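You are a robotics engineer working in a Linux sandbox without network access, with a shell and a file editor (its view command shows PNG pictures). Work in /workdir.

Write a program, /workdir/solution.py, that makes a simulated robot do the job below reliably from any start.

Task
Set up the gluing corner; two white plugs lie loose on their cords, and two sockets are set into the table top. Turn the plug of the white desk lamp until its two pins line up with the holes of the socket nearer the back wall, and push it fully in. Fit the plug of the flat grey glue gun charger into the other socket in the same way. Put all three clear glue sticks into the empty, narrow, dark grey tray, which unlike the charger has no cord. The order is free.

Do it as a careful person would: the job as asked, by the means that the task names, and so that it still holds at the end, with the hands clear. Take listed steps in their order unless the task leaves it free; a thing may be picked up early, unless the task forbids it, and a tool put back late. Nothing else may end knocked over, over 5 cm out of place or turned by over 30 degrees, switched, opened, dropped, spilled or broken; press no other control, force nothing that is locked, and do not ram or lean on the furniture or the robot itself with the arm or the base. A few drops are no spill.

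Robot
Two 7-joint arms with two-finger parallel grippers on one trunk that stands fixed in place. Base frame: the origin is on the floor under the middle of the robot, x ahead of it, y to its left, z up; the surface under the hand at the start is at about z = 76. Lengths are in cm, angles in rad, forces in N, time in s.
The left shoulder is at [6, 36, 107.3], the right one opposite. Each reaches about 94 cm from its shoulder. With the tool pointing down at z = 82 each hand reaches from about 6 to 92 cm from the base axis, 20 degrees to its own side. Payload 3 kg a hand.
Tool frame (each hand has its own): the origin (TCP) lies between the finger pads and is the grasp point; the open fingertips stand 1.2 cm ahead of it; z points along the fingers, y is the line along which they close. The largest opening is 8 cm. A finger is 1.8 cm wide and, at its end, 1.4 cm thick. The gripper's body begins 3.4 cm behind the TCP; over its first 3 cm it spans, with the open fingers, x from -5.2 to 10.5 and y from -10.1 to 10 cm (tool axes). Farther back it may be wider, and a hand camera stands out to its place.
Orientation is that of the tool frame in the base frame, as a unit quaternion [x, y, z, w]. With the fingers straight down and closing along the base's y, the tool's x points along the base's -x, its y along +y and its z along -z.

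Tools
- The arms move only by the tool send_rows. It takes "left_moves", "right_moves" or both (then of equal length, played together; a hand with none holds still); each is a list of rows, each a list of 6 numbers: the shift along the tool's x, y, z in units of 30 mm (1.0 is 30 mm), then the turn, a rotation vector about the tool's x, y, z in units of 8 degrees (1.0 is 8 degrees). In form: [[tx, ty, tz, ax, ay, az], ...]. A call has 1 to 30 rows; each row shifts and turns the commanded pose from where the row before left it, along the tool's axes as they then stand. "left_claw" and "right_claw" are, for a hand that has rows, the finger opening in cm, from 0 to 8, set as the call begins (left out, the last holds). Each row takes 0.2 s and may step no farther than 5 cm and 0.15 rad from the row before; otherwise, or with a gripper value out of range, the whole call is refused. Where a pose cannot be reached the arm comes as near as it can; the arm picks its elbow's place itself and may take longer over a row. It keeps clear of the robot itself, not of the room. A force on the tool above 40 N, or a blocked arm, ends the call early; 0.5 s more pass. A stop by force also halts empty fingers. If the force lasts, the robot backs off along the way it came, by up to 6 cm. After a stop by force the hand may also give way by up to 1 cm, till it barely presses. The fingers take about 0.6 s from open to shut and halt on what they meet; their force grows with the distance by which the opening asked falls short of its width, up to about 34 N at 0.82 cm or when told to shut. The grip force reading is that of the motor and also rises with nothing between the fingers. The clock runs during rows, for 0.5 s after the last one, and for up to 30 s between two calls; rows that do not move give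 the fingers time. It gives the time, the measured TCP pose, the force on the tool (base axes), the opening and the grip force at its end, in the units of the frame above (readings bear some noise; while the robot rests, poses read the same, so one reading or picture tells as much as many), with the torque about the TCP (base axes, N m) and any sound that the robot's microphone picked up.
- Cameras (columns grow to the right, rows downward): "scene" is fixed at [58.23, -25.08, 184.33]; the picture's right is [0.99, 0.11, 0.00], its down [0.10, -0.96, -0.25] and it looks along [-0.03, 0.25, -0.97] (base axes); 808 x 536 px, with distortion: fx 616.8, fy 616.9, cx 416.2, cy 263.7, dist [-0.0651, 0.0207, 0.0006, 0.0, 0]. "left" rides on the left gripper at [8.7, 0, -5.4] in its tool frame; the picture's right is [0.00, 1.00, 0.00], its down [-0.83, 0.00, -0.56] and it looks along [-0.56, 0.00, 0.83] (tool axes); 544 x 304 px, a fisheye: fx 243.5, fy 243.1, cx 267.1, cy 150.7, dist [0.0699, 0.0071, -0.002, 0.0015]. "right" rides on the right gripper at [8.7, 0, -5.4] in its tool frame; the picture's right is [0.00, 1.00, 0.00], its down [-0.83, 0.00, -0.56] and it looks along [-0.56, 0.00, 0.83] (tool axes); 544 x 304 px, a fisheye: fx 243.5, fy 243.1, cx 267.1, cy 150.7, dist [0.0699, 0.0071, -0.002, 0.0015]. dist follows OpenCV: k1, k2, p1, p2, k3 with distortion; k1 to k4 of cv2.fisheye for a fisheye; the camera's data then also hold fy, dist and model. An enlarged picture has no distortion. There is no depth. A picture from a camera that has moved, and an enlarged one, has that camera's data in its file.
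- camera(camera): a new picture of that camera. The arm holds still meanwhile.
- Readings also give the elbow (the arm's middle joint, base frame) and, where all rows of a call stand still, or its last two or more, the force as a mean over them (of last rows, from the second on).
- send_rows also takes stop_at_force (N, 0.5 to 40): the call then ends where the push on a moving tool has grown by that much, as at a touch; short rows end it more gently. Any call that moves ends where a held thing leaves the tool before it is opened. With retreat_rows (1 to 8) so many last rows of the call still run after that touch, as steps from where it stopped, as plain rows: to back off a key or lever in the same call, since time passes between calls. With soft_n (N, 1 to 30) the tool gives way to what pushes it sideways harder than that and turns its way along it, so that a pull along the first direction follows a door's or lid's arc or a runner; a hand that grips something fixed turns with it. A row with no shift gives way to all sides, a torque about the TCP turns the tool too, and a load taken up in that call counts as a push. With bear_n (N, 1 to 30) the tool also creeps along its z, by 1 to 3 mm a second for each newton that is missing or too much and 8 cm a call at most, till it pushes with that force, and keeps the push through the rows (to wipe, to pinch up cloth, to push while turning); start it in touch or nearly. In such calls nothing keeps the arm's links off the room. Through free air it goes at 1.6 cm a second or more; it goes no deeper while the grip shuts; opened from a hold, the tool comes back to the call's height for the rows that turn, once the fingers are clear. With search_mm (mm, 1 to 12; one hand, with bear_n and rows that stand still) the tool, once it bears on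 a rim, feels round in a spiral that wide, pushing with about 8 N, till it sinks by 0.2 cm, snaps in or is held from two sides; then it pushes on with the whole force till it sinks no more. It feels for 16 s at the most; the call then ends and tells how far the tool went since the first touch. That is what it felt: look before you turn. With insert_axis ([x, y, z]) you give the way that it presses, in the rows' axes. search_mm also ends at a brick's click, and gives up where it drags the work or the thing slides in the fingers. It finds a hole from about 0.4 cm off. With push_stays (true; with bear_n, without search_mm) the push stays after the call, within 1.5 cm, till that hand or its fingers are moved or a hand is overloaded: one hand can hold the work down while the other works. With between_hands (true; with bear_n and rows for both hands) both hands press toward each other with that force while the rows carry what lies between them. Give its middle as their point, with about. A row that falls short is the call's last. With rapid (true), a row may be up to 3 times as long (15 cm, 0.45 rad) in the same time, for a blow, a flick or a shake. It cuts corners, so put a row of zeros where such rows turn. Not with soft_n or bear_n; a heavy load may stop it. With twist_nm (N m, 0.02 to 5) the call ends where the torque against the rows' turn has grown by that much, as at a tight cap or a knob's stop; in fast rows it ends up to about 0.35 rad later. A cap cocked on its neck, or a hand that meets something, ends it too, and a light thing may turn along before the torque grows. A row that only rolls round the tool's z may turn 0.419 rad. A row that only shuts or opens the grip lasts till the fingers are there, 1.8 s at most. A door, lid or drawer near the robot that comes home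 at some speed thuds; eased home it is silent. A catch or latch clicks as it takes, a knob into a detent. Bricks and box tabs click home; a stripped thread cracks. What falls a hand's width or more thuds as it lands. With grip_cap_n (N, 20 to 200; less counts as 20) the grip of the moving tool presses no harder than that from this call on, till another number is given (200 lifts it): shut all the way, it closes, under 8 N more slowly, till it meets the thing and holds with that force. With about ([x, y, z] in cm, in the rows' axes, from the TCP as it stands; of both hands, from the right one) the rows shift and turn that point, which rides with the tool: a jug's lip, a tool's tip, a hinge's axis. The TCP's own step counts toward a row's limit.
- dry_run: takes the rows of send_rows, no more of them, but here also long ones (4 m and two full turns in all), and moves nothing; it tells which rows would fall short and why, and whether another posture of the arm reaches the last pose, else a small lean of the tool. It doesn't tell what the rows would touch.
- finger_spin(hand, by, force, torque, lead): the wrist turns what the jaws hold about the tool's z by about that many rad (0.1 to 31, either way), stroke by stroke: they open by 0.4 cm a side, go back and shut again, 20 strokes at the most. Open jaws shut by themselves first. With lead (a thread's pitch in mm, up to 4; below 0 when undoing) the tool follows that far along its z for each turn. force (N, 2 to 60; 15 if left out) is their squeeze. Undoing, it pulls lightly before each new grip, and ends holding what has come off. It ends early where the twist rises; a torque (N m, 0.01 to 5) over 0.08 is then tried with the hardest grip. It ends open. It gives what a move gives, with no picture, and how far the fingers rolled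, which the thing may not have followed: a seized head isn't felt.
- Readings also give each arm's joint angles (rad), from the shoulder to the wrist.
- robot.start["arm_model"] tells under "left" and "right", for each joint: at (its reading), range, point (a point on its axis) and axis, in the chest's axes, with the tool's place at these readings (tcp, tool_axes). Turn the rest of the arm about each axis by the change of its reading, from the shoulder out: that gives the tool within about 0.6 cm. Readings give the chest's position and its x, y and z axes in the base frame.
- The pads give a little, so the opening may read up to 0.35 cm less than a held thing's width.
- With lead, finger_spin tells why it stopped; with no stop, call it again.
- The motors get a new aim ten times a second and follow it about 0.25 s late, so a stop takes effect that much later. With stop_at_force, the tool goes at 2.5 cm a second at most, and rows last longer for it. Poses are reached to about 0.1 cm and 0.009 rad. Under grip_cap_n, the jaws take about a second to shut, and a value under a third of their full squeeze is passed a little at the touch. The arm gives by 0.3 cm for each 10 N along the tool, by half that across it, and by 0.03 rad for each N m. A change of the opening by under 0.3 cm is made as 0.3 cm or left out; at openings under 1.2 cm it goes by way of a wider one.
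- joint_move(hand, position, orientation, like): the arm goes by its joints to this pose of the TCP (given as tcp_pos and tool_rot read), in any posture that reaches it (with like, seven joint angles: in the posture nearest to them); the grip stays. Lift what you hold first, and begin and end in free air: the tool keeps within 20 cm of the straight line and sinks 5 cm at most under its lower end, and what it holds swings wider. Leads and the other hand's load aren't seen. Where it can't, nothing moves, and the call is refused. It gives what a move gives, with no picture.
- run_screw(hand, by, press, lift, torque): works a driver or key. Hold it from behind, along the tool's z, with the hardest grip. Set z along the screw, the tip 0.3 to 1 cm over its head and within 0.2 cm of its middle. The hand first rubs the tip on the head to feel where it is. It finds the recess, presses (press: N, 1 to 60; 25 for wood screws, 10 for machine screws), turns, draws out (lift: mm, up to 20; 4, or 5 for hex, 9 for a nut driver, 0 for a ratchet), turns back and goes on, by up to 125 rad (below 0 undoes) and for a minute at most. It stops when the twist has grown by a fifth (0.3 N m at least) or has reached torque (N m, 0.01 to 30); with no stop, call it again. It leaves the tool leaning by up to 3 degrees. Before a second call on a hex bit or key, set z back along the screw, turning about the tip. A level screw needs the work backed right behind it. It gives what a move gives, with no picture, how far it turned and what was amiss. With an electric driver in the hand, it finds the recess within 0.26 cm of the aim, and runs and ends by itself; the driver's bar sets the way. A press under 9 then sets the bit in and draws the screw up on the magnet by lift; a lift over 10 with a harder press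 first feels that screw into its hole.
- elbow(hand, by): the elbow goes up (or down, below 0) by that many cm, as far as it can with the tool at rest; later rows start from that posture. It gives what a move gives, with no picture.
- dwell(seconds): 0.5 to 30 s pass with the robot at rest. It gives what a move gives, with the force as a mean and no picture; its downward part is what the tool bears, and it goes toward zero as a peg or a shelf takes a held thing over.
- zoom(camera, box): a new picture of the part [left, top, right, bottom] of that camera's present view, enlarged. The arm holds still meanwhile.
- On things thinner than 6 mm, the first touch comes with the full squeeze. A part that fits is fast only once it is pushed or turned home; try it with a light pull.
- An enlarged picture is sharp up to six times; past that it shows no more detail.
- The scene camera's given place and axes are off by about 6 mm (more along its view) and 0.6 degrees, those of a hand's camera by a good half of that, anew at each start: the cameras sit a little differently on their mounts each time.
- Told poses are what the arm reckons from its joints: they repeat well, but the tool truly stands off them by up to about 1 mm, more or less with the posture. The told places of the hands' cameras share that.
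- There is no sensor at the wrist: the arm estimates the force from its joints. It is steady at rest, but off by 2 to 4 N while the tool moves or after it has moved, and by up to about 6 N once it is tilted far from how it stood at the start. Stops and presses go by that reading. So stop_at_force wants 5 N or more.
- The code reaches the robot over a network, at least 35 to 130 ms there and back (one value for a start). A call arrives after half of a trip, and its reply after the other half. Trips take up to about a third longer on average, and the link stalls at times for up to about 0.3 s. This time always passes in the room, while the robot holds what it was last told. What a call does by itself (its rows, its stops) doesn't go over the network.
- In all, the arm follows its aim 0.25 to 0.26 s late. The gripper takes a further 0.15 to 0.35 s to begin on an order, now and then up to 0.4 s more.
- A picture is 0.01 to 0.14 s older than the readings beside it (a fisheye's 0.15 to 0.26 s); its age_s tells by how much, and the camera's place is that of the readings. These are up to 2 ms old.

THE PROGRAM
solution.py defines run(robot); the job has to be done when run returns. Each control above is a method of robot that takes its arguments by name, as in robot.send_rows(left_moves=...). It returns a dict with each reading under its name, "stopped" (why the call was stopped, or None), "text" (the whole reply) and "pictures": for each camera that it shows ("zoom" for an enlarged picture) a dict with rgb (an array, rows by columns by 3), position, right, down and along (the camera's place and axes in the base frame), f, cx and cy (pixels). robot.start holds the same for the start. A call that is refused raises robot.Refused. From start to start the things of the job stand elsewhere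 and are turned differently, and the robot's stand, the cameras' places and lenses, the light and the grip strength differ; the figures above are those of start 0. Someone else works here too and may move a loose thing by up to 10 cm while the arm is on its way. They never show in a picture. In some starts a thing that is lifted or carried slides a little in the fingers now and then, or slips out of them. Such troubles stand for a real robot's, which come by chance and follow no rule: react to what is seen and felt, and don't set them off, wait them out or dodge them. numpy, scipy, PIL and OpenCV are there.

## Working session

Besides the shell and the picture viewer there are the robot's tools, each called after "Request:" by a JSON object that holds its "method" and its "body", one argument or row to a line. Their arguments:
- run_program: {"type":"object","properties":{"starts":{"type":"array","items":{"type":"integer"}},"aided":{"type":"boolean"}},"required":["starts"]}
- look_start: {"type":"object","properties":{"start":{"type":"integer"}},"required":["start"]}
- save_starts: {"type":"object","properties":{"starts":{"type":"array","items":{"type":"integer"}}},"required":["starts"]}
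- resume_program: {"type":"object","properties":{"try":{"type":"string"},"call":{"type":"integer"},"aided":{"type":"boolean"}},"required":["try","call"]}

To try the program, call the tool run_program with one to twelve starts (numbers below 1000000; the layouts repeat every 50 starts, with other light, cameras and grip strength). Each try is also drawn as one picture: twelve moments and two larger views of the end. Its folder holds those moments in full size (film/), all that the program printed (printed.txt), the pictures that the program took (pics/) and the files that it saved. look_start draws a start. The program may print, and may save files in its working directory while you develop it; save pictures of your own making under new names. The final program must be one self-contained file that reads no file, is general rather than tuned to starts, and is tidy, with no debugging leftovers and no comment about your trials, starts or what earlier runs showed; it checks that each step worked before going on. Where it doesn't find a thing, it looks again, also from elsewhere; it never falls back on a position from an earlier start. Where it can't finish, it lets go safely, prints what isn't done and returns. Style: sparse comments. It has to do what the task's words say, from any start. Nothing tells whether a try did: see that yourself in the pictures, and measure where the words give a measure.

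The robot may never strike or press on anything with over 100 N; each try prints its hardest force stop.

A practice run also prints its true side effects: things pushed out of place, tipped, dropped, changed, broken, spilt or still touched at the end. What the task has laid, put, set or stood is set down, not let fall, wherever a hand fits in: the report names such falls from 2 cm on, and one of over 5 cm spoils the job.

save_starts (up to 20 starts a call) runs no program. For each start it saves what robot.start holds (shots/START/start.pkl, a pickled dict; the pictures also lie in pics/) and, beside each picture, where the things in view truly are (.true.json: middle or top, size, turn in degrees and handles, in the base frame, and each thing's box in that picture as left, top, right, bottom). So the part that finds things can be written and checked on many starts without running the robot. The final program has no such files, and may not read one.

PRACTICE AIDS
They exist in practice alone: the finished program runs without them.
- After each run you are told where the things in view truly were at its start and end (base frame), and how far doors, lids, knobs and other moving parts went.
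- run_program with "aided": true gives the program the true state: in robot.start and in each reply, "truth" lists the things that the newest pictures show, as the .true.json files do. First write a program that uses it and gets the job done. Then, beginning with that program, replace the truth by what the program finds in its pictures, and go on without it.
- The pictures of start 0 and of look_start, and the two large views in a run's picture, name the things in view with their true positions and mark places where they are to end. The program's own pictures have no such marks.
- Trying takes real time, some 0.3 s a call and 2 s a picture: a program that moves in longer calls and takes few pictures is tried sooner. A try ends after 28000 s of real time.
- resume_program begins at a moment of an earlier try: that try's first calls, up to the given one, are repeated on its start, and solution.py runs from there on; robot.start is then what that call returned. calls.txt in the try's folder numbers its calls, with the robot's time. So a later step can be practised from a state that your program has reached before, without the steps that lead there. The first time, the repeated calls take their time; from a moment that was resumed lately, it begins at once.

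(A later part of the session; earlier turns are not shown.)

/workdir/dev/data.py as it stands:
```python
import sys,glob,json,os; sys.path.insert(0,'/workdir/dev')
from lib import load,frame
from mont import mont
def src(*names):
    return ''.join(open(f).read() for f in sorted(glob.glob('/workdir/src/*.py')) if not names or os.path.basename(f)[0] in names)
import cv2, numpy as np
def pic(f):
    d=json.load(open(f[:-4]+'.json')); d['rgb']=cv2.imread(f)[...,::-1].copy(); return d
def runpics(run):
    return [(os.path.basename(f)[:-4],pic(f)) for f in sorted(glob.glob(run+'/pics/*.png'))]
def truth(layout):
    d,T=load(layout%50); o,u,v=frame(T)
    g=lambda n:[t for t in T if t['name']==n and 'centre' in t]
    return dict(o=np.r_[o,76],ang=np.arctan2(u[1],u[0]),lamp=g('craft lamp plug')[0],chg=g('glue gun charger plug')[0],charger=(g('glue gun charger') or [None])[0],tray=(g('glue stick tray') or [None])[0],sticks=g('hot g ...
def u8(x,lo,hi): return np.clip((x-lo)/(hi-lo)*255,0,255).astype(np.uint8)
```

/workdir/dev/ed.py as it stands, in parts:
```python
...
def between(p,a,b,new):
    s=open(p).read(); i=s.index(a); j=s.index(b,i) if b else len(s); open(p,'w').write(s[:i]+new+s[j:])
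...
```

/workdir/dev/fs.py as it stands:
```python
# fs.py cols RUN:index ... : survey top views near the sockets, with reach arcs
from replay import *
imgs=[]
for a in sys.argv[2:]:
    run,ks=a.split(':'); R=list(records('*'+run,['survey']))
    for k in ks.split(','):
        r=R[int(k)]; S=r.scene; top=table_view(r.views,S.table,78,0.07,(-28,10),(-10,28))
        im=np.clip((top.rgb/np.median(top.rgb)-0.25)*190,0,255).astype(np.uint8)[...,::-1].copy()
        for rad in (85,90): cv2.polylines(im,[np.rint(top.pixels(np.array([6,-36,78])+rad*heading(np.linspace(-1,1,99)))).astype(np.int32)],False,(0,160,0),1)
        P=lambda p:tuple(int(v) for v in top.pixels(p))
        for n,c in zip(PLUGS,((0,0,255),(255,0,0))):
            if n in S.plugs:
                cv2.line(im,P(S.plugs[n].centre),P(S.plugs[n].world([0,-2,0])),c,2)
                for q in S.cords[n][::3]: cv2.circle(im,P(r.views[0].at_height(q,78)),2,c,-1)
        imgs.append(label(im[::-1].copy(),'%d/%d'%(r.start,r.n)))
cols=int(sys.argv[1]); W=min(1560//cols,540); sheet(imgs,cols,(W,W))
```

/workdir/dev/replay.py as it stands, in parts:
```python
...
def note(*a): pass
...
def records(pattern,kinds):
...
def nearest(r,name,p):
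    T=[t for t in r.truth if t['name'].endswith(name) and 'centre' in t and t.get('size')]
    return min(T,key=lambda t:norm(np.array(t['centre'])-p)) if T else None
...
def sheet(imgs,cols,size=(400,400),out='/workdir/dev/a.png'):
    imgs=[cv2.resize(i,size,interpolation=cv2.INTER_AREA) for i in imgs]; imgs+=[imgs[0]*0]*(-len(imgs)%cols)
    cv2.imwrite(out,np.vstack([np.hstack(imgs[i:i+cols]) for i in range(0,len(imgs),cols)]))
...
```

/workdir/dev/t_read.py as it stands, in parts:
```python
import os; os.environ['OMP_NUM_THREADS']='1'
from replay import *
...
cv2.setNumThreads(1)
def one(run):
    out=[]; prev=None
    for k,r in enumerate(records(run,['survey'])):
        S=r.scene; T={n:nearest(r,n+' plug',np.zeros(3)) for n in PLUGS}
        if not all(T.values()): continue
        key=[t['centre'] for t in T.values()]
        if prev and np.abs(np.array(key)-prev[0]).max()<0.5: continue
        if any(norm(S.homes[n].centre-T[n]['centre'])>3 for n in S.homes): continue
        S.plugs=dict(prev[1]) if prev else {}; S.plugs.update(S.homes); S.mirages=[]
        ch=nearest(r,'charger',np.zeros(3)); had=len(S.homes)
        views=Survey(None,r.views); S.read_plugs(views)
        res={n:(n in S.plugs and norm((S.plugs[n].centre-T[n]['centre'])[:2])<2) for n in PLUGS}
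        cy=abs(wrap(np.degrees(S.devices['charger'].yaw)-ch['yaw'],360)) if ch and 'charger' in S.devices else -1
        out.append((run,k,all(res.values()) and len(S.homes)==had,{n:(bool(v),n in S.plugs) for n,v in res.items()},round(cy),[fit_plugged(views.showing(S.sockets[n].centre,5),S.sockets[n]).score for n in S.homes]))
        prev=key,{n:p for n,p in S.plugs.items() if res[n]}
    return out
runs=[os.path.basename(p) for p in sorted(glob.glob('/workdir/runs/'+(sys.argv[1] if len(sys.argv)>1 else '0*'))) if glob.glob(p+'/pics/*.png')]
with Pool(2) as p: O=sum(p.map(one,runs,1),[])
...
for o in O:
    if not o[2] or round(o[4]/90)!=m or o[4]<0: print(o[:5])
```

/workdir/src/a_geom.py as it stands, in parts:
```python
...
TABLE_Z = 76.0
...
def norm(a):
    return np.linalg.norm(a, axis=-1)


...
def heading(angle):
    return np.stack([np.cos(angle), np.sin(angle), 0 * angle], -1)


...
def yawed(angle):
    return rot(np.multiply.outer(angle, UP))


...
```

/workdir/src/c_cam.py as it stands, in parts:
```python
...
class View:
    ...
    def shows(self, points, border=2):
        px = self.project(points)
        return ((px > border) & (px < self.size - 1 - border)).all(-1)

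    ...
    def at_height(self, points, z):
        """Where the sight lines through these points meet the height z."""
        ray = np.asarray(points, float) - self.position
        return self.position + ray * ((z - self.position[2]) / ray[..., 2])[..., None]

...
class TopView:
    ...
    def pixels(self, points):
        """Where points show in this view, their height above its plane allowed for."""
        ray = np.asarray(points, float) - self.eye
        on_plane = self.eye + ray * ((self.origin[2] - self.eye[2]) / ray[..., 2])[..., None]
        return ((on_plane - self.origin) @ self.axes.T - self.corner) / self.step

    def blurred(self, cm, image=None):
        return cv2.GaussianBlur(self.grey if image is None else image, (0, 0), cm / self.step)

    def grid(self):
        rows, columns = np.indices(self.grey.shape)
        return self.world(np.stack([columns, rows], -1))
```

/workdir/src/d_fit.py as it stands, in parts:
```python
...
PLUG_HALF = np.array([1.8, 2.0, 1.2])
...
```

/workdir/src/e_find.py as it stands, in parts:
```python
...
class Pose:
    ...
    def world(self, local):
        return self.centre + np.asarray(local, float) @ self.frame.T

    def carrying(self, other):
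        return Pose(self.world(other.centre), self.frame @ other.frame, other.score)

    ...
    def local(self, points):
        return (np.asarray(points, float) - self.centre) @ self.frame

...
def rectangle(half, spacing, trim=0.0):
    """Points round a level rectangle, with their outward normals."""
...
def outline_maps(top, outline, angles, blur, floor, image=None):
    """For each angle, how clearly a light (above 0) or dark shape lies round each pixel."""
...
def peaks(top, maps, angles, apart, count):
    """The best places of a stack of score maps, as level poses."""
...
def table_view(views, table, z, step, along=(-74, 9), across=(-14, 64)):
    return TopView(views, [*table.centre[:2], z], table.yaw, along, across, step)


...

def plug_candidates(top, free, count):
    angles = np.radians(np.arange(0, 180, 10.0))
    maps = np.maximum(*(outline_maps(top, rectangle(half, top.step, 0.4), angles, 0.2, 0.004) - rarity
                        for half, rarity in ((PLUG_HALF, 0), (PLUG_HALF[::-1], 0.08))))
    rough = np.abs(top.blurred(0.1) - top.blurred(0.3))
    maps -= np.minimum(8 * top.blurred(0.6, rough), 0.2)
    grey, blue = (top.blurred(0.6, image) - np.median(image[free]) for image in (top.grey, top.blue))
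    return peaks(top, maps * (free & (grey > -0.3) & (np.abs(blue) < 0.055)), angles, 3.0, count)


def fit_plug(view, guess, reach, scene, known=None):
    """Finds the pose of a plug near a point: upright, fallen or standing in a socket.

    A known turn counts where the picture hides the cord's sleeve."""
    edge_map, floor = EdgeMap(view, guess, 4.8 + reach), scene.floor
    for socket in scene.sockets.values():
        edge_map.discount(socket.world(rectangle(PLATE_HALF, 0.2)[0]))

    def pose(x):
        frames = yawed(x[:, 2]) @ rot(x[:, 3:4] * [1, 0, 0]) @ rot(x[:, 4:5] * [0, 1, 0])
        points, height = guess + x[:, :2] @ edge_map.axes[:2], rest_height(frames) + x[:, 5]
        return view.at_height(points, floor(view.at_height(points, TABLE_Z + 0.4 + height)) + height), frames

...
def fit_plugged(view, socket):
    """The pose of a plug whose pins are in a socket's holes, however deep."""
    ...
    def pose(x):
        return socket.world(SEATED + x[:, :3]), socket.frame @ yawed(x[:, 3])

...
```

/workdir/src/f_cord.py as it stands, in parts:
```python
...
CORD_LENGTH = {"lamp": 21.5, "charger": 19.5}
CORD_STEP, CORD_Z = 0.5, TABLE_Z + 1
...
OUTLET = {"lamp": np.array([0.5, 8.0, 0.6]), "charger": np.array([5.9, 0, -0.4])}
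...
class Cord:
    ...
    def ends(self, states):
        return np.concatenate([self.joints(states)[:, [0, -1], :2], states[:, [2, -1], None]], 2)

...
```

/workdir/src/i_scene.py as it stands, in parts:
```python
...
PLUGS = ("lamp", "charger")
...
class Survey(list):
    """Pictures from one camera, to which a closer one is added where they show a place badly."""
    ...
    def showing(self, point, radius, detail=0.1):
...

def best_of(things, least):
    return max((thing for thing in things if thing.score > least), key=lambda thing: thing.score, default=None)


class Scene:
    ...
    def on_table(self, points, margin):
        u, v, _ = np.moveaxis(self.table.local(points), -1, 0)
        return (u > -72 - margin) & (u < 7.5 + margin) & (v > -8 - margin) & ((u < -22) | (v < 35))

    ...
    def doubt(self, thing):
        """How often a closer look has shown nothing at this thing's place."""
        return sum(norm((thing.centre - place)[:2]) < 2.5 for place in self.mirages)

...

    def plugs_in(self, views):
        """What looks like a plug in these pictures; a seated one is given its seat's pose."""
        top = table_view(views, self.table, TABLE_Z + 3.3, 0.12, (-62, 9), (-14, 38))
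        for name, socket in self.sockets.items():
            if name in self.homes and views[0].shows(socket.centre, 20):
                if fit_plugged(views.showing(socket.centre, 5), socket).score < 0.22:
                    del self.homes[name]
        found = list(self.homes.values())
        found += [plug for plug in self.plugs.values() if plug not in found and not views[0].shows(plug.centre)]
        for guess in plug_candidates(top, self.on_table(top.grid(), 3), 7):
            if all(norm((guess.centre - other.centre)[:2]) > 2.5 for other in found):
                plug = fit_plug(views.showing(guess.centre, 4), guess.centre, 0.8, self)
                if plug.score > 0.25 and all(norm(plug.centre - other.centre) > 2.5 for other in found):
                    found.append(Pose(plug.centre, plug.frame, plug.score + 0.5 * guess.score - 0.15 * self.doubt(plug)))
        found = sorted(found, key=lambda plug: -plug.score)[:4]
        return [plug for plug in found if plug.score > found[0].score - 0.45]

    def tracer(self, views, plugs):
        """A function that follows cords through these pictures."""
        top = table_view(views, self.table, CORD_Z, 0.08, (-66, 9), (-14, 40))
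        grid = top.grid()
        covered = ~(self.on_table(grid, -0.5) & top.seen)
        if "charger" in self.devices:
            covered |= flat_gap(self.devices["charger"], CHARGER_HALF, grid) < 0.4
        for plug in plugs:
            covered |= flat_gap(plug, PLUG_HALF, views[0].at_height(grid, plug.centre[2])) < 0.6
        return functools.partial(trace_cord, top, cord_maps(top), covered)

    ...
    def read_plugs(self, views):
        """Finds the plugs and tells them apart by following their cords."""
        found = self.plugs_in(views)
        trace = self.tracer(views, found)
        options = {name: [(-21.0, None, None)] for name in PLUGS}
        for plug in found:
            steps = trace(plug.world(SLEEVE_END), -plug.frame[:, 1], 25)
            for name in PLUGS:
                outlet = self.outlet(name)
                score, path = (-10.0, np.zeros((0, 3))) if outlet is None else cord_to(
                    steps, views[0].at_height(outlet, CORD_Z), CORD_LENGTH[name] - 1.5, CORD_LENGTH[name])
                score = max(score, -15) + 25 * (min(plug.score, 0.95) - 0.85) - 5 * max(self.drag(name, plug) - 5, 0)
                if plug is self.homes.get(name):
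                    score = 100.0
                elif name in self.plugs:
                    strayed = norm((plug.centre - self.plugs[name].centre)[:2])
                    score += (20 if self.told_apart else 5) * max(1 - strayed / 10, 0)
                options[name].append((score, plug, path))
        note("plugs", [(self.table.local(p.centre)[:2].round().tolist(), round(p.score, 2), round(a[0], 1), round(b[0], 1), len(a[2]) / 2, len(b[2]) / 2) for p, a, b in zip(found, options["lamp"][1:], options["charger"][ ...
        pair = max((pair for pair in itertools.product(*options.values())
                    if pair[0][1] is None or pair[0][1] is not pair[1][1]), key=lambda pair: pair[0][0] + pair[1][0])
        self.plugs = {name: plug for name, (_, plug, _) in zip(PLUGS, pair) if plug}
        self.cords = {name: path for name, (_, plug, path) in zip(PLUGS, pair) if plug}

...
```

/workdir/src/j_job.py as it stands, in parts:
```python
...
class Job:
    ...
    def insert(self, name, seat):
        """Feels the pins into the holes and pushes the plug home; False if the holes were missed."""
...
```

```bash
cat /tmp/bash_jobs.1000/7eaa90e4269d/stdout | sed "s/'//g; s/True/T/g; s/False/F/g"
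```

```text
178 167 seated [0.34 0.4  0.47] Counter({0: 177, 2: 1})
(022_start443, 0, T, {lamp: (T, T), charger: (T, T)}, -1)
(022_start443, 2, T, {lamp: (T, T), charger: (T, T)}, -1)
(023_start301, 0, T, {lamp: (T, T), charger: (T, T)}, -1)
(023_start301, 3, T, {lamp: (T, T), charger: (T, T)}, -1)
(023_start302, 0, T, {lamp: (T, T), charger: (T, T)}, -1)
(023_start302, 3, T, {lamp: (T, T), charger: (T, T)}, -1)
(023_start302, 4, T, {lamp: (T, T), charger: (T, T)}, -1)
(023_start303, 0, T, {lamp: (T, T), charger: (T, T)}, -1)
(023_start303, 3, T, {lamp: (T, T), charger: (T, T)}, -1)
(023_start304, 0, T, {lamp: (T, T), charger: (T, T)}, -1)
(023_start304, 2, T, {lamp: (T, T), charger: (T, T)}, -1)
(023_start304, 3, T, {lamp: (T, T), charger: (T, T)}, -1)
(023_start305, 0, T, {lamp: (T, T), charger: (T, T)}, -1)
(023_start305, 2, T, {lamp: (T, T), charger: (T, T)}, -1)
(023_start305, 3, T, {lamp: (T, T), charger: (T, T)}, -1)
(023_start305, 4, T, {lamp: (T, T), charger: (T, T)}, -1)
(023_start305, 9, T, {lamp: (T, T), charger: (T, T)}, -1)
(023_start305, 10, T, {lamp: (T, T), charger: (T, T)}, -1)
(023_start306, 0, T, {lamp: (T, T), charger: (T, T)}, -1)
(023_start306, 2, T, {lamp: (T, T), charger: (T, T)}, -1)
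(023_start306, 3, T, {lamp: (T, T), charger: (T, T)}, -1)
(023_start306, 8, T, {lamp: (T, T), charger: (T, T)}, -1)
(023_start307, 0, T, {lamp: (T, T), charger: (T, T)}, -1)
(023_start307, 2, T, {lamp: (T, T), charger: (T, T)}, -1)
(023_start307, 3, T, {lamp: (T, T), charger: (T, T)}, -1)
(023_start307, 4, T, {lamp: (T, T), charger: (T, T)}, -1)
(023_start309, 3, F, {lamp: (F, T), charger: (T, T)}, -1)
(023_start320, 0, F, {lamp: (F, T), charger: (F, T)}, -1)
(023_start320, 2, F, {lamp: (F, T), charger: (F, F)}, -1)
(023_start320, 7, F, {lamp: (F, F), charger: (T, T)}, -1)
(023_start320, 9, F, {lamp: (F, T), charger: (F, F)}, -1)
(023_start320, 12, T, {lamp: (T, T), charger: (T, T)}, -1)
(023_start320, 14, T, {lamp: (T, T), charger: (T, T)}, -1)
(023_start320, 15, F, {lamp: (F, T), charger: (F, T)}, -1)
(023_start320, 16, F, {lamp: (F, T), charger: (F, T)}, -1)
(023_start327, 0, T, {lamp: (T, T), charger: (T, T)}, -1)
(023_start327, 2, T, {lamp: (T, T), charger: (T, T)}, -1)
(023_start327, 4, T, {lamp: (T, T), charger: (T, T)}, -1)
(023_start332, 0, T, {lamp: (T, T), charger: (T, T)}, -1)
(023_start332, 3, T, {lamp: (T, T), charger: (T, T)}, -1)
(023_start348, 0, T, {lamp: (T, T), charger: (T, T)}, -1)
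(023_start348, 2, T, {lamp: (T, T), charger: (T, T)}, -1)
(023_start348, 3, T, {lamp: (T, T), charger: (T, T)}, -1)
(023_start348, 4, T, {lamp: (T, T), charger: (T, T)}, -1)
(024_start400, 0, T, {lamp: (T, T), charger: (T, T)}, -1)
(024_start400, 2, T, {lamp: (T, T), charger: (T, T)}, -1)
(024_start400, 3, T, {lamp: (T, T), charger: (T, T)}, -1)
(024_start400, 4, T, {lamp: (T, T), charger: (T, T)}, -1)
(025_start408, 0, T, {lamp: (T, T), charger: (T, T)}, -1)
(025_start408, 2, T, {lamp: (T, T), charger: (T, T)}, -1)
(025_start408, 3, T, {lamp: (T, T), charger: (T, T)}, -1)
(025_start408, 4, T, {lamp: (T, T), charger: (T, T)}, -1)
(025_start410, 0, T, {lamp: (T, T), charger: (T, T)}, -1)
(025_start410, 2, T, {lamp: (T, T), charger: (T, T)}, -1)
(025_start410, 3, T, {lamp: (T, T), charger: (T, T)}, -1)
(025_start412, 0, T, {lamp: (T, T), charger: (T, T)}, -1)
(025_start412, 2, T, {lamp: (T, T), charger: (T, T)}, -1)
(025_start412, 3, T, {lamp: (T, T), charger: (T, T)}, -1)
(025_start412, 5, T, {lamp: (T, T), charger: (T, T)}, -1)
(025_start413, 0, T, {lamp: (T, T), charger: (T, T)}, -1)
(025_start413, 2, T, {lamp: (T, T), charger: (T, T)}, -1)
(025_start413, 3, T, {lamp: (T, T), charger: (T, T)}, -1)
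(025_start413, 4, T, {lamp: (T, T), charger: (T, T)}, -1)
(025_start414, 0, T, {lamp: (T, T), charger: (T, T)}, -1)
(025_start414, 2, T, {lamp: (T, T), charger: (T, T)}, -1)
(025_start414, 3, T, {lamp: (T, T), charger: (T, T)}, -1)
(025_start418, 0, T, {lamp: (T, T), charger: (T, T)}, -1)
(025_start418, 2, T, {lamp: (T, T), charger: (T, T)}, -1)
(025_start419, 0, T, {lamp: (T, T), charger: (T, T)}, -1)
(025_start419, 2, T, {lamp: (T, T), charger: (T, T)}, -1)
(025_start419, 3, T, {lamp: (T, T), charger: (T, T)}, -1)
(025_start424, 0, T, {lamp: (T, T), charger: (T, T)}, -1)
(025_start424, 2, T, {lamp: (T, T), charger: (T, T)}, -1)
(025_start424, 3, T, {lamp: (T, T), charger: (T, T)}, -1)
(025_start429, 0, T, {lamp: (T, T), charger: (T, T)}, -1)
(025_start429, 2, T, {lamp: (T, T), charger: (T, T)}, -1)
(025_start429, 3, T, {lamp: (T, T), charger: (T, T)}, -1)
(025_start446, 0, T, {lamp: (T, T), charger: (T, T)}, -1)
(025_start446, 2, T, {lamp: (T, T), charger: (T, T)}, -1)
(025_start446, 3, T, {lamp: (T, T), charger: (T, T)}, -1)
(025_start447, 0, T, {lamp: (T, T), charger: (T, T)}, -1)
(025_start447, 2, T, {lamp: (T, T), charger: (T, T)}, -1)
(025_start447, 3, T, {lamp: (T, T), charger: (T, T)}, -1)
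(025_start449, 0, T, {lamp: (T, T), charger: (T, T)}, -1)
(025_start449, 3, T, {lamp: (T, T), charger: (T, T)}, -1)
(028_start411, 0, T, {lamp: (T, T), charger: (T, T)}, -1)
(028_start411, 1, T, {lamp: (T, T), charger: (T, T)}, -1)
(028_start411, 2, T, {lamp: (T, T), charger: (T, T)}, -1)
(028_start411, 4, T, {lamp: (T, T), charger: (T, T)}, -1)
(028_start411, 5, T, {lamp: (T, T), charger: (T, T)}, -1)
(028_start432, 0, T, {lamp: (T, T), charger: (T, T)}, -1)
(028_start432, 2, T, {lamp: (T, T), charger: (T, T)}, -1)
(028_start432, 3, T, {lamp: (T, T), charger: (T, T)}, -1)
(028_start432, 4, T, {lamp: (T, T), charger: (T, T)}, -1)
(028_start432, 5, T, {lamp: (T, T), charger: (T, T)}, -1)
(031_start302, 0, T, {lamp: (T, T), charger: (T, T)}, -1)
(031_start302, 1, T, {lamp: (T, T), charger: (T, T)}, -1)
(031_start302, 2, T, {lamp: (T, T), charger: (T, T)}, -1)
(031_start302, 3, T, {lamp: (T, T), charger: (T, T)}, -1)
(031_start408, 0, T, {lamp: (T, T), charger: (T, T)}, -1)
(031_start408, 1, T, {lamp: (T, T), charger: (T, T)}, -1)
(031_start408, 2, T, {lamp: (T, T), charger: (T, T)}, -1)
(031_start418, 0, T, {lamp: (T, T), charger: (T, T)}, -1)
(031_start418, 1, T, {lamp: (T, T), charger: (T, T)}, -1)
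(031_start418, 2, T, {lamp: (T, T), charger: (T, T)}, -1)
(031_start429, 0, T, {lamp: (T, T), charger: (T, T)}, -1)
(031_start429, 1, T, {lamp: (T, T), charger: (T, T)}, -1)
(031_start429, 2, T, {lamp: (T, T), charger: (T, T)}, -1)
(031_start429, 3, T, {lamp: (T, T), charger: (T, T)}, -1)
(031_start449, 0, T, {lamp: (T, T), charger: (T, T)}, -1)
(031_start449, 1, T, {lamp: (T, T), charger: (T, T)}, -1)
(031_start449, 2, T, {lamp: (T, T), charger: (T, T)}, -1)
(031_start449, 5, T, {lamp: (T, T), charger: (T, T)}, -1)
(031_start449, 6, T, {lamp: (T, T), charger: (T, T)}, -1)
(034_start418, 0, T, {lamp: (T, T), charger: (T, T)}, -1)
(034_start418, 1, T, {lamp: (T, T), charger: (T, T)}, -1)
(034_start418, 2, T, {lamp: (T, T), charger: (T, T)}, -1)
(034_start418, 3, T, {lamp: (T, T), charger: (T, T)}, -1)
(034_start418, 4, T, {lamp: (T, T), charger: (T, T)}, -1)
(039_start305, 0, T, {lamp: (T, T), charger: (T, T)}, -1)
(039_start305, 1, T, {lamp: (T, T), charger: (T, T)}, -1)
(039_start305, 2, T, {lamp: (T, T), charger: (T, T)}, -1)
(039_start305, 10, T, {lamp: (T, T), charger: (T, T)}, -1)
(039_start305, 11, T, {lamp: (T, T), charger: (T, T)}, -1)
(040_start305, 0, T, {lamp: (T, T), charger: (T, T)}, -1)
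(040_start305, 1, T, {lamp: (T, T), charger: (T, T)}, -1)
(041_start356, 0, T, {lamp: (T, T), charger: (T, T)}, -1)
(041_start356, 1, T, {lamp: (T, T), charger: (T, T)}, -1)
(041_start359, 0, F, {lamp: (T, T), charger: (F, T)}, 179)
(041_start359, 5, T, {lamp: (T, T), charger: (T, T)}, -1)
(041_start368, 0, T, {lamp: (T, T), charger: (T, T)}, -1)
(041_start368, 1, T, {lamp: (T, T), charger: (T, T)}, -1)
(041_start368, 2, T, {lamp: (T, T), charger: (T, T)}, -1)
(041_start368, 3, T, {lamp: (T, T), charger: (T, T)}, -1)
(041_start370, 0, F, {lamp: (F, T), charger: (F, T)}, -1)
(041_start370, 1, T, {lamp: (T, T), charger: (T, T)}, -1)
(041_start370, 2, T, {lamp: (T, T), charger: (T, T)}, -1)
(041_start370, 4, T, {lamp: (T, T), charger: (T, T)}, -1)
(041_start370, 5, T, {lamp: (T, T), charger: (T, T)}, -1)
(041_start370, 7, T, {lamp: (T, T), charger: (T, T)}, -1)
(041_start382, 0, T, {lamp: (T, T), charger: (T, T)}, -1)
(041_start382, 2, T, {lamp: (T, T), charger: (T, T)}, -1)
(041_start382, 3, T, {lamp: (T, T), charger: (T, T)}, -1)
(041_start382, 4, T, {lamp: (T, T), charger: (T, T)}, -1)
(041_start382, 5, T, {lamp: (T, T), charger: (T, T)}, -1)
(041_start388, 0, T, {lamp: (T, T), charger: (T, T)}, -1)
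(041_start388, 1, T, {lamp: (T, T), charger: (T, T)}, -1)
(041_start388, 2, F, {lamp: (F, F), charger: (T, T)}, -1)
(041_start388, 3, F, {lamp: (F, F), charger: (T, T)}, -1)
(041_start388, 4, T, {lamp: (T, T), charger: (T, T)}, -1)
(041_start388, 5, T, {lamp: (T, T), charger: (T, T)}, -1)
(041_start388, 6, T, {lamp: (T, T), charger: (T, T)}, -1)
(041_start388, 7, T, {lamp: (T, T), charger: (T, T)}, -1)
(041_start388, 8, T, {lamp: (T, T), charger: (T, T)}, -1)
(041_start391, 2, T, {lamp: (T, T), charger: (T, T)}, -1)
(041_start393, 0, T, {lamp: (T, T), charger: (T, T)}, -1)
(041_start393, 1, T, {lamp: (T, T), charger: (T, T)}, -1)
(041_start393, 2, T, {lamp: (T, T), charger: (T, T)}, -1)
(041_start393, 5, T, {lamp: (T, T), charger: (T, T)}, -1)
(041_start393, 6, T, {lamp: (T, T), charger: (T, T)}, -1)
(041_start399, 0, T, {lamp: (T, T), charger: (T, T)}, -1)
(041_start399, 1, T, {lamp: (T, T), charger: (T, T)}, -1)
(041_start399, 2, T, {lamp: (T, T), charger: (T, T)}, -1)
(042_start305, 0, T, {lamp: (T, T), charger: (T, T)}, -1)
```

```bash
cd /workdir/dev && python3 fs.py 3 023_start309:3 023_start320:0 041_start359:0 041_start370:0 041_start388:2 023_start320:7
```

```text
(no output)
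```

View /workdir/dev/a.png

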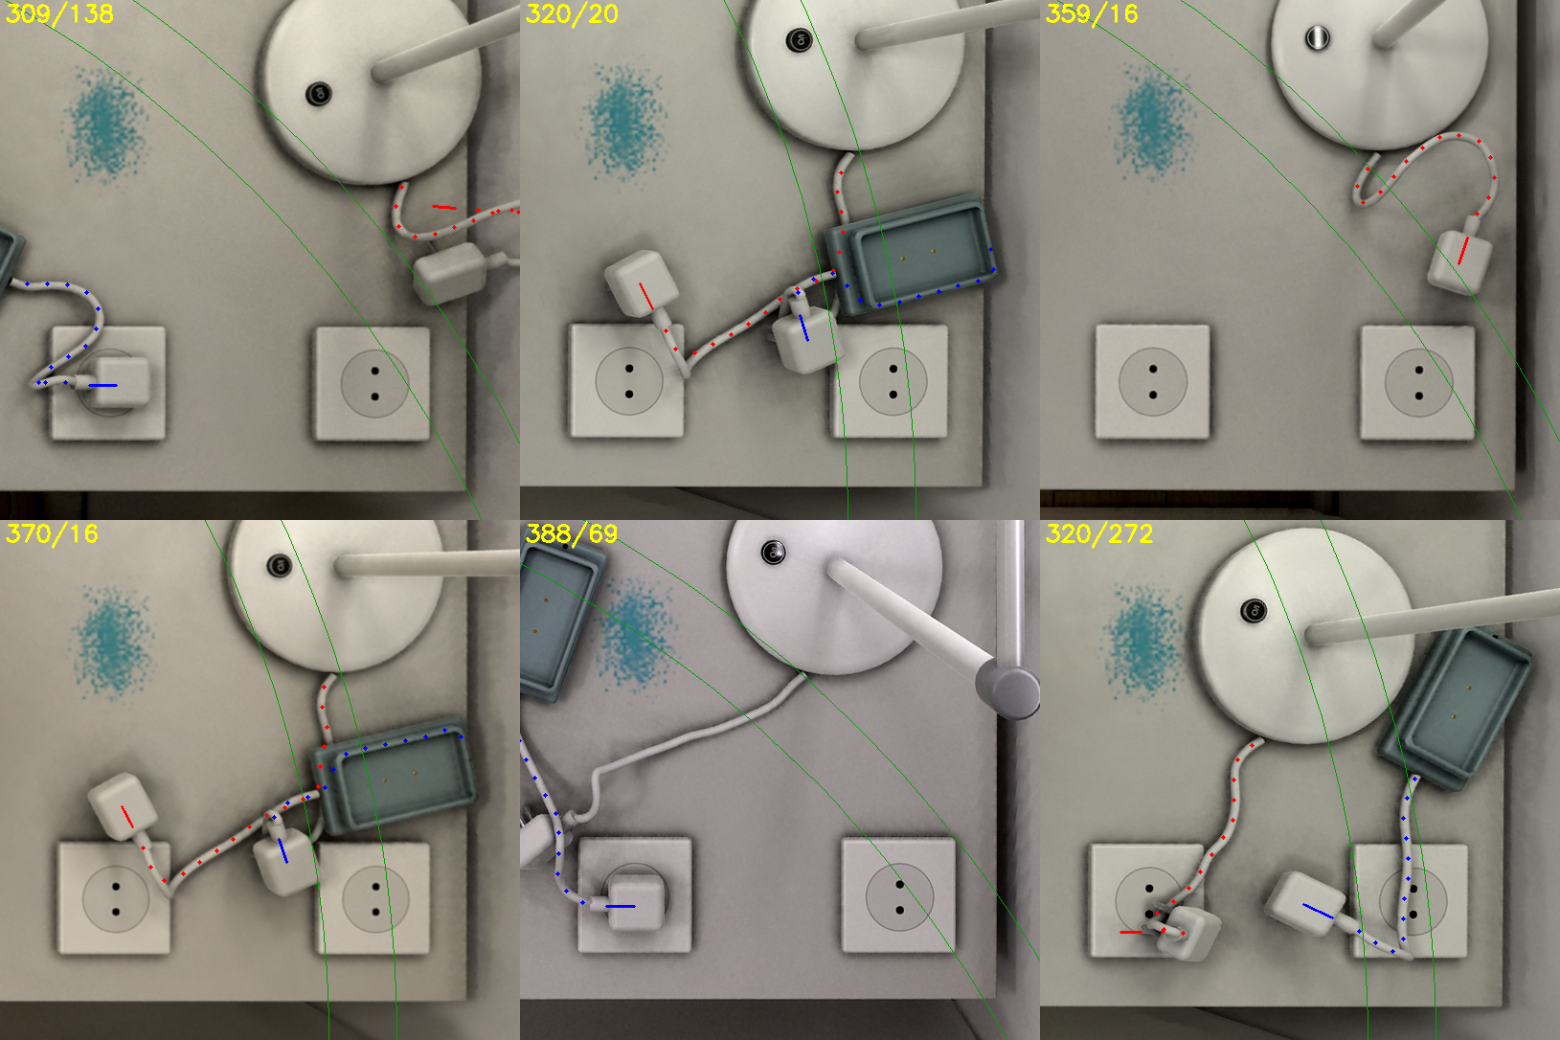

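```bash
cd /workdir && python3 - <<'E'
import sys; sys.path.insert(0,'dev'); from ed import *
between(I,'    def plugs_in(self, views):','    def tracer(','''    def plug_guesses(self, views):
        """Places to look for a plug, each with a range: light oblongs, the plugs' last places, the cords' ends."""
        top = table_view(views, self.table, TABLE_Z + 3.3, 0.12, (-62, 9), (-14, 38))
        for guess in plug_candidates(top, self.on_table(top.grid(), 3), 7):
            yield guess, 0.8
        for plug in self.plugs.values():
            yield Pose(plug.centre, plug.frame, 0.45), 1.6
        trace = self.tracer(views, [])
        for name, device in self.devices.items():
            points, turns, gain, _ = trace(*lead(name, device, views[0]), CORD_LENGTH[name] - 1)[-1]
            yield Pose((points + 2.8 * heading(turns))[gain.argmax()], device.frame, 0.45), 2.0

    def plugs_in(self, views):
        """What looks like a plug in these pictures; a seated one is given its seat's pose."""
        for name, socket in self.sockets.items():
            if name in self.homes and views[0].shows(socket.centre, 20):
                if fit_plugged(views.showing(socket.centre, 5), socket).score < 0.22:
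                    del self.homes[name]
        found = list(self.homes.values())
        found += [plug for plug in self.plugs.values() if plug not in found and not views[0].shows(plug.centre)]
        fits = []
        for guess, reach in self.plug_guesses(views):
            if views[0].shows(guess.centre) and apart(guess, found + [plug for plug in fits if plug.score > 0.8]):
                plug = fit_plug(views.showing(guess.centre, 4), guess.centre, reach, self)
                if plug.score > 0.25:
                    fits.append(Pose(plug.centre, plug.frame, plug.score + 0.5 * max(guess.score, 0.45) - 0.15 * self.doubt(plug)))
        for plug in sorted(fits, key=lambda plug: -plug.score):
            if len(found) < 5 and apart(plug, found):
                found.append(plug)
        return found

''')
sub(I,'''def best_of(''','''def apart(thing, others):
    return all(norm((thing.centre - other.centre)[:2]) > 2.5 for other in others)


def lead(name, device, view):
    """Where a cord is seen to leave its device, and which way."""
    outlet = device.world(OUTLET[name])
    return view.at_height(outlet, CORD_Z), outlet - device.centre


def best_of(''')
sub(I,'''        options = {name: [(-21.0''','''        if "charger" in self.devices:
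            ways = [self.devices["charger"].carrying(Pose([0, 0, 0], yawed(turn), -turn / 2)) for turn in (0, np.pi)]
            self.devices["charger"] = max(ways, key=lambda way: way.score + trace(*lead("charger", way, views[0]), 4)[-1][2].max())
        options = {name: [(-21.0''')
sub(E,'(grey > -0.3)','(grey > -0.4)')
s=open('dev/t_read.py').read()
s=s.replace("if not o[2] or round(o[4]/90)!=m or o[4]<0: print(o[:5])","if not o[2]: print(o[:4],o[6])").replace("for n in S.homes]))","for n in S.homes],LAST[0]))").replace("def one(run):","LAST=[0]\ndef note(*a):\n    if a[0]=='plugs': LAST[0]=str([(x[0],float(x[1]),float(x[2]),float(x[3])) for x in a[1]]).replace(' ','').replace('.0,',',')\ndef one(run):")
s=s.replace("glob.glob('/workdir/runs/'+(sys.argv[1] if len(sys.argv)>1 else '0*'))","sum([glob.glob('/workdir/runs/'+a) for a in sys.argv[1:]],[])")
open('dev/t_read.py','w').write(s)
E
cd dev; time python3 t_read.py 023_start309 023_start320 041_start3[57]* 041_start388
```

```text
32 25 seated [0.34 0.38 0.45] Counter({0: 32})
('023_start309', 3, False, {'lamp': (False, True), 'charger': (True, True)}) 0
('023_start320', 2, False, {'lamp': (False, True), 'charger': (False, True)}) 0
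('023_start320', 7, False, {'lamp': (False, True), 'charger': (True, True)}) 0
('023_start320', 9, False, {'lamp': (False, True), 'charger': (True, True)}) 0
('023_start320', 12, False, {'lamp': (False, True), 'charger': (False, True)}) 0
('041_start388', 2, False, {'lamp': (False, True), 'charger': (True, True)}) 0
('041_start388', 3, False, {'lamp': (False, False), 'charger': (True, True)}) 0
real	4m35.601s
user	8m24.868s
sys	0m10.393s
```

```bash
cd /workdir/dev && cat > t11.py <<'E'
import os; os.environ['OMP_NUM_THREADS']='1'
from replay import *
from multiprocessing import Pool
def one(a):
    run,k=a.split(':'); r=list(records(run,['survey']))[int(k)]; S=r.scene; views=Survey(None,r.views); S.plugs=dict(S.homes); S.mirages=[]
    s=a+' T '+' '.join(str(S.table.local(nearest(r,n+' plug',np.zeros(3))['centre'])[:2].round()) for n in PLUGS)+' dev %s\n'%list(S.devices)
    for g,reach in S.plug_guesses(views):
        f=fit_plug(views.showing(g.centre,4),g.centre,reach,S)
        s+='  %s%.2f>%s%.2f'%(S.table.local(g.centre)[:2].round(),g.score,S.table.local(f.centre)[:2].round(),f.score)
    return s.replace('.]',']').replace('. ',' ')
with Pool(2) as p: print('\n'.join(p.map(one,sys.argv[1:])))
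E
python3 t11.py 023_start309:3 023_start320:7 023_start320:9 023_start320:2 041_start388:2 041_start388:3 | tr -s ' '
```

```text
023_start309:3 T [4 8] [-20 -0] dev ['lamp', 'charger']
 [-20 0]0.81>[-20 0]0.44 [4 8]0.68>[4 8]0.45 [ 3 13]0.68>[ 3 13]0.35 [ 3 21]0.65>[ 4 21]0.22 [-27 4]0.61>[-27 5]0.22 [-5 18]0.54>[-5 18]0.22 [-6 25]0.53>[-7 23]0.20 [-20 -0]0.45>[-20 0]0.44 [21 13]0.45>[15 13]0.14 [-19 6]0.45>[-21 4]0.30
023_start320:7 T [-19 -2] [-9 -0] dev ['lamp', 'charger']
 [-9 0]0.91>[-9 0]0.49 [-5 2]0.65>[-4 2]0.28 [-14 -5]0.64>[-14 -5]0.18 [1 2]0.63>[-1 3]0.23 [1 6]0.63>[1 6]0.27 [-5 16]0.63>[-2 15]0.23 [ 0 -2]0.61>[ 0 -0]0.18 [-11 14]0.45>[-14 11]0.26 [ 1 11]0.45>[ 1 12]0.39
023_start320:9 T [-20 -1] [-12 0] dev ['lamp', 'charger']
 [-11 1]0.91>[-12 0]0.48 [3 7]0.69>[2 7]0.21 [-5 16]0.62>[-4 17]0.21 [-10 -5]0.61>[-9 -6]0.18 [-23 2]0.59>[-23 2]0.23 [-5 -6]0.59>[-5 -5]0.20 [-15 -5]0.58>[-15 -6]0.19 [-13 12]0.45>[-14 11]0.26 [25 22]0.45>[26 24]0.33
023_start320:2 T [-20 -0] [-27 11] dev ['lamp', 'charger']
 [-27 11]0.90>[-27 11]0.57 [-19 0]0.85>[-19 -0]0.40 [-5 18]0.62>[-5 18]0.21 [-22 11]0.57>[-21 10]0.17 [ 1 -6]0.56>[ 3 -5]0.27 [-14 20]0.56>[-12 21]0.19 [-4 -2]0.55>[-5 -2]0.23 [-23 -5]0.45>[-23 -2]0.26 [-11 3]0.45>[-13 5]0.25
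041_start388:2 T [-27 5] [-20 -0] dev ['lamp', 'charger']
 [-20 0]0.89>[-20 0]0.44 [-1 34]0.59>[-1 33]0.15 [ 4 21]0.58>[ 4 22]0.22 [-5 30]0.55>[-4 31]0.16 [-10 23]0.54>[-11 23]0.17 [-18 4]0.54>[-18 4]0.23 [-5 19]0.53>[-4 19]0.17 [-20 -0]0.45>[-20 0]0.44 [-23 4]0.45>[-22 4]0.26 [-20 -1]0.45>[-20 0]0.44
041_start388:3 T [-28 3] [-20 -0] dev ['lamp', 'charger']
 [-20 0]0.86>[-20 0]0.45 [-23 7]0.61>[-23 7]0.21 [-1 34]0.59>[-3 33]0.14 [-19 8]0.58>[-19 8]0.16 [-26 11]0.57>[-27 12]0.22 [-7 30]0.57>[-6 30]0.16 [-5 19]0.56>[-4 19]0.20 [-20 -0]0.45>[-20 0]0.45 [-24 3]0.45>[-22 4]0.24 [-18 -1]0.45>[-20 0]0.45
```

```bash
cd /workdir && sed -n '/^class TopView/,$p' src/c_cam.py; cd dev; cat > t12.py <<'E'
from replay import *
I=[]
for a in sys.argv[1:]:
    run,k=a.split(':'); R=list(records(run,['survey'])); r=R[int(k)]; S=r.scene
    first,top=(table_view(x.views,S.table,TABLE_Z+3.3,0.12,(-62,9),(-14,38)) for x in (R[0],r))
    d=top.grey-first.grey
    ch=top.blurred(1.2,np.minimum(np.abs(top.blurred(0.15,d)-top.blurred(1.5,d))/0.05,1))
    im=np.dstack([np.clip((top.rgb[...,1]/np.median(top.rgb)-0.25)*190,0,255)]*3).astype(np.uint8); im[ch>0.55,0]//=3
    for i,g in enumerate(plug_candidates(top,S.on_table(top.grid(),3)&(ch>0.55),6)): cv2.putText(im,str(i),tuple(top.pixels(g.centre).astype(int)+[-5,5]),0,0.5,(0,0,255),2)
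    I.append(im[:330,200:])
sheet(I,3,(392,330))
E
python3 t12.py 023_start309:3 023_start320:7 023_start320:9 041_start356:2 041_start388:2 041_start388:3
```

```text
class TopView:
    """Pictures redrawn as seen from straight above, on the level plane through origin."""

    def __init__(self, views, origin, angle, x_range, y_range, step):
        self.origin, self.step, self.angle = np.asarray(origin, float), step, angle
        self.axes = yawed(angle).T[:2]
        self.corner = np.array([x_range[0], y_range[0]])
        self.eye = views[0].position
        xs, ys = np.arange(*x_range, step), np.arange(*y_range, step)
        points = self.origin + xs[None, :, None] * self.axes[0] + ys[:, None, None] * self.axes[1]
        total = np.zeros(points.shape, np.float32)
        weight = np.zeros(points.shape[:2], np.float32)
        for view in views:
            px = view.project(points).astype(np.float32)
            inset = np.minimum(px, view.size - 1 - px).min(-1)
            if inset.max() <= 1:
                continue
            pixel = view.pixel(points[inset > 1].mean(0))
            rgb = view.rgb.astype(np.float32)
            if step > 1.3 * pixel:
                rgb = cv2.GaussianBlur(rgb, (0, 0), 0.45 * step / pixel)
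            part = cv2.remap(rgb, px[..., 0], px[..., 1], cv2.INTER_LINEAR)
            share = (np.clip((inset - 1) / 25, 0, 1) / pixel ** 4).astype(np.float32)
            total += part * share[..., None]
            weight += share
        self.seen = weight > 0
        self.rgb = total / np.maximum(weight, 1e-9)[..., None]
        self.rgb[~self.seen] = np.median(self.rgb[self.seen], axis=0) if self.seen.any() else 1
        self.grey = np.log(self.rgb.mean(2) + 6)
        self.blue = np.log((self.rgb[..., 1:].mean(2) + 6) / (self.rgb[..., 0] + 6))

    def world(self, px):
        return self.origin + (np.asarray(px, float) * self.step + self.corner) @ self.axes

    def pixels(self, points):
        """Where points show in this view, their height above its plane allowed for."""
        ray = np.asarray(points, float) - self.eye
        on_plane = self.eye + ray * ((self.origin[2] - self.eye[2]) / ray[..., 2])[..., None]
        return ((on_plane - self.origin) @ self.axes.T - self.corner) / self.step

    def blurred(self, cm, image=None):
        return cv2.GaussianBlur(self.grey if image is None else image, (0, 0), cm / self.step)

    def grid(self):
        rows, columns = np.indices(self.grey.shape)
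        return self.world(np.stack([columns, rows], -1))
```

View /workdir/dev/a.png

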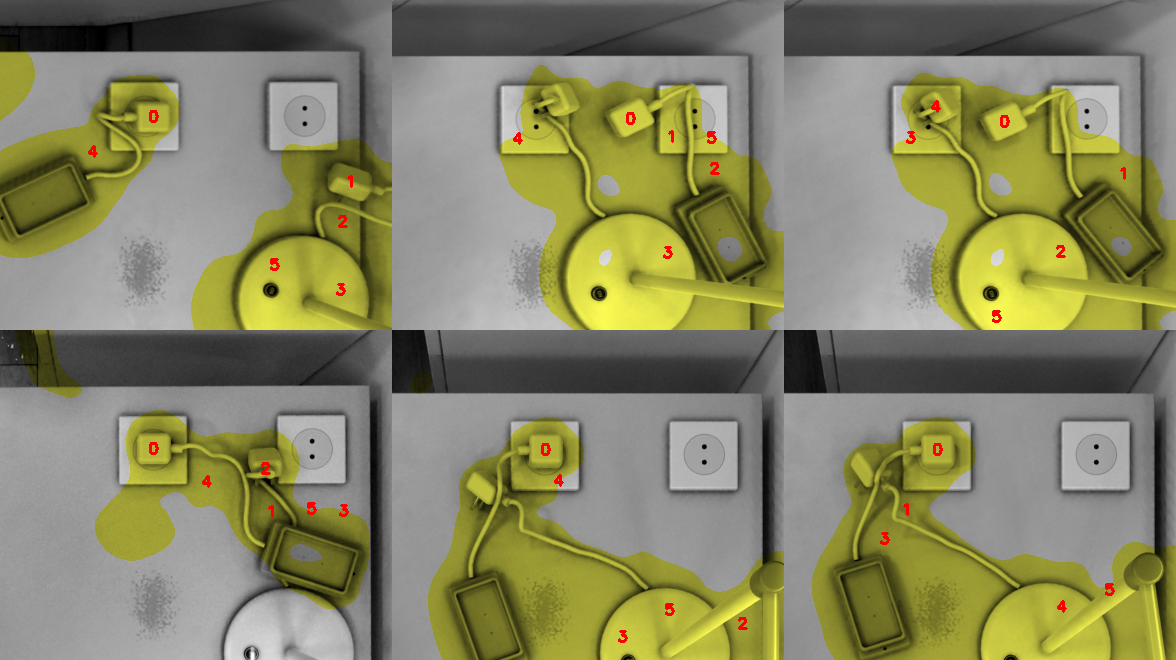

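```bash
cd /workdir/dev; cat > t12.py <<'E'
from replay import *
I=[]
def lumps(top,free,count):
    slopes=np.dstack(np.gradient(top.blurred(0.1)-top.blurred(0.4))[::-1])
    slopes/=(norm(slopes)+0.008)[...,None]
    disc=cv2.getStructuringElement(cv2.MORPH_ELLIPSE,(9,9))
    rims=[ndimage.shift(cv2.dilate((slopes@way)**6,disc),np.rint(-2.1/top.step*way[::-1]),order=0) for way in heading(np.arange(16)*np.pi/8)[:,:2]]
    grey, blue = (top.blurred(0.6, image) - np.median(image[free]) for image in (top.grey, top.blue))
    return peaks(top,np.sqrt(rims).mean(0)[None]*(free&(grey>-0.4)&(np.abs(blue)<0.055)),[0.0],3.0,count)
for a in sys.argv[1:]:
    run,k=a.split(':'); R=list(records(run,['survey'])); r=R[int(k)]; S=r.scene
    top=table_view(r.views,S.table,TABLE_Z+3.3,0.12,(-62,9),(-14,38))
    im=np.dstack([np.clip((top.rgb[...,1]/np.median(top.rgb)-0.25)*190,0,255)]*3).astype(np.uint8)
    L=lumps(top,S.on_table(top.grid(),3),5); print([round(float(g.score),2) for g in L])
    for i,g in enumerate(L): cv2.putText(im,str(i),tuple(top.pixels(g.centre).astype(int)+[-5,5]),0,0.5,(0,0,255),2)
    I.append(im[:330,200:])
sheet(I,3,(392,330))
E
python3 t12.py 023_start309:3 023_start320:7 023_start320:9 041_start356:2 041_start388:2 041_start388:3
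```

```text
[0.72, 0.68, 0.67, 0.66, 0.63]
[0.74, 0.67, 0.66, 0.66, 0.65]
[0.74, 0.67, 0.65, 0.64, 0.63]
[0.78, 0.75, 0.66, 0.63, 0.63]
[0.72, 0.69, 0.67, 0.64, 0.6]
[0.78, 0.7, 0.62, 0.62, 0.6]
```

View /workdir/dev/a.png

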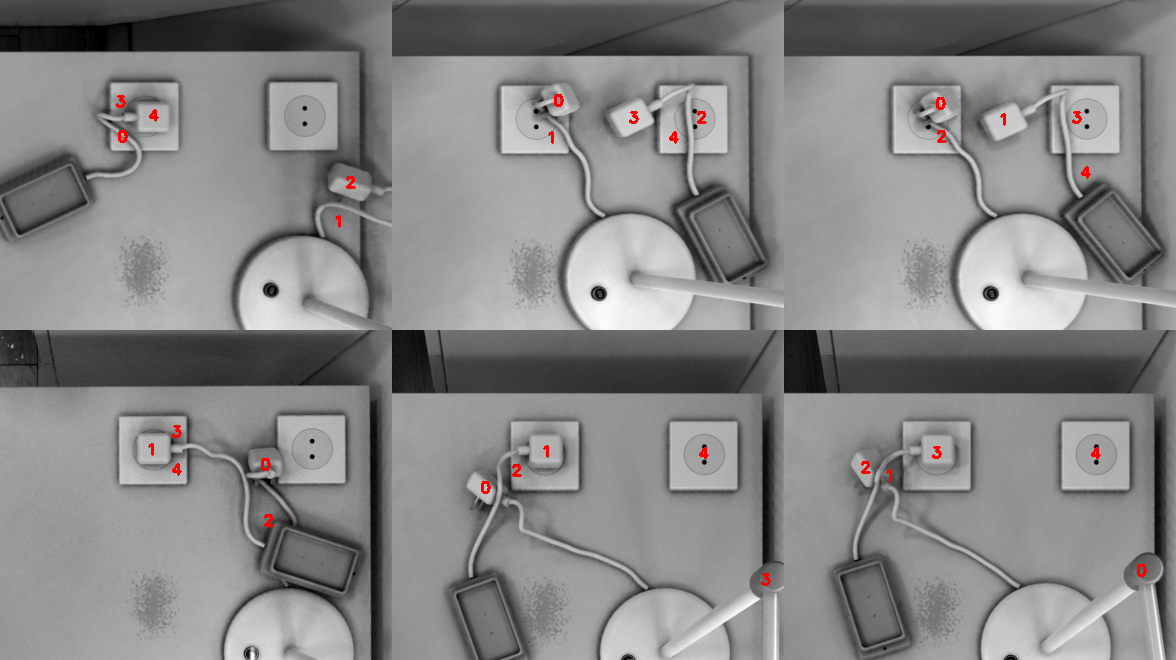

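```bash
cd /workdir && python3 - <<'E'
import sys; sys.path.insert(0,'dev'); from ed import *
between(E,'def plug_candidates(','def fit_plug(','''def plug_candidates(top, free):
    """Smooth, light oblongs like an upright plug, and rings of sharp edges like the rim of a fallen one."""
    grey, blue = (top.blurred(0.6, image) - np.median(image[free]) for image in (top.grey, top.blue))
    free = free & (grey > -0.4) & (np.abs(blue) < 0.055)
    angles = np.radians(np.arange(0, 180, 10.0))
    oblongs = np.maximum(*(outline_maps(top, rectangle(half, top.step, 0.4), angles, 0.2, 0.004) - rarity
                           for half, rarity in ((PLUG_HALF, 0), (PLUG_HALF[::-1], 0.08))))
    oblongs -= np.minimum(8 * top.blurred(0.6, np.abs(top.blurred(0.1) - top.blurred(0.3))), 0.2)
    slopes = np.dstack(np.gradient(top.blurred(0.1) - top.blurred(0.4)))
    slopes /= norm(slopes)[..., None] + 0.008
    disc = cv2.getStructuringElement(cv2.MORPH_ELLIPSE, (9, 9))
    rings = np.mean([ndimage.shift(cv2.dilate(np.abs(slopes @ way) ** 3, disc), np.rint(-2.1 * way / top.step), order=0)
                     for way in heading(np.arange(16) * np.pi / 8)[:, :2]], 0)
    return peaks(top, oblongs * free, angles, 3.0, 5) + peaks(top, (rings[None] - 0.08) * free, angles, 3.0, 5)


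''')
between(I,'    def plug_guesses(','    def plugs_in(','')
sub(I,'''        fits = []
        for guess, reach in self.plug_guesses(views):
            if views[0].shows(guess.centre) and apart(guess, found + [plug for plug in fits if plug.score > 0.8]):
                plug = fit_plug(views.showing(guess.centre, 4), guess.centre, reach, self)
                if plug.score > 0.25:
                    fits.append(Pose(plug.centre, plug.frame, plug.score + 0.5 * max(guess.score, 0.45) - 0.15 * self.doubt(plug)))
''','''        top, fits = table_view(views, self.table, TABLE_Z + 3.3, 0.12, (-62, 9), (-14, 38)), []
        guesses = plug_candidates(top, self.on_table(top.grid(), 3))
        for guess in guesses + [Pose(plug.centre, plug.frame, 0.55) for plug in self.plugs.values()]:
            if apart(guess, found + [plug for plug in fits if plug.score > 0.75]):
                plug = fit_plug(views.showing(guess.centre, 4), guess.centre, 0.8, self)
                if plug.score > 0.25:
                    fits.append(Pose(plug.centre, plug.frame, plug.score + 0.5 * guess.score - 0.15 * self.doubt(plug)))
''')
s=open('dev/t_read.py').read()
s=s.replace("LAST[0]))","[(S.table.local(p.centre)[:2].round().tolist(),round(float(p.score),2)) for p in S.plugs.values()],[S.table.local(t['centre'])[:2].round().tolist() for t in T.values()]))").replace("print(o[:4],o[6])","print(o[:2],o[6],o[7])")
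open('dev/t_read.py','w').write(s)
E
cd dev; (time python3 t_read.py '02[2-8]*' '03*' '04*') > read.txt 2>&1 &
```

```text
(no output)
```

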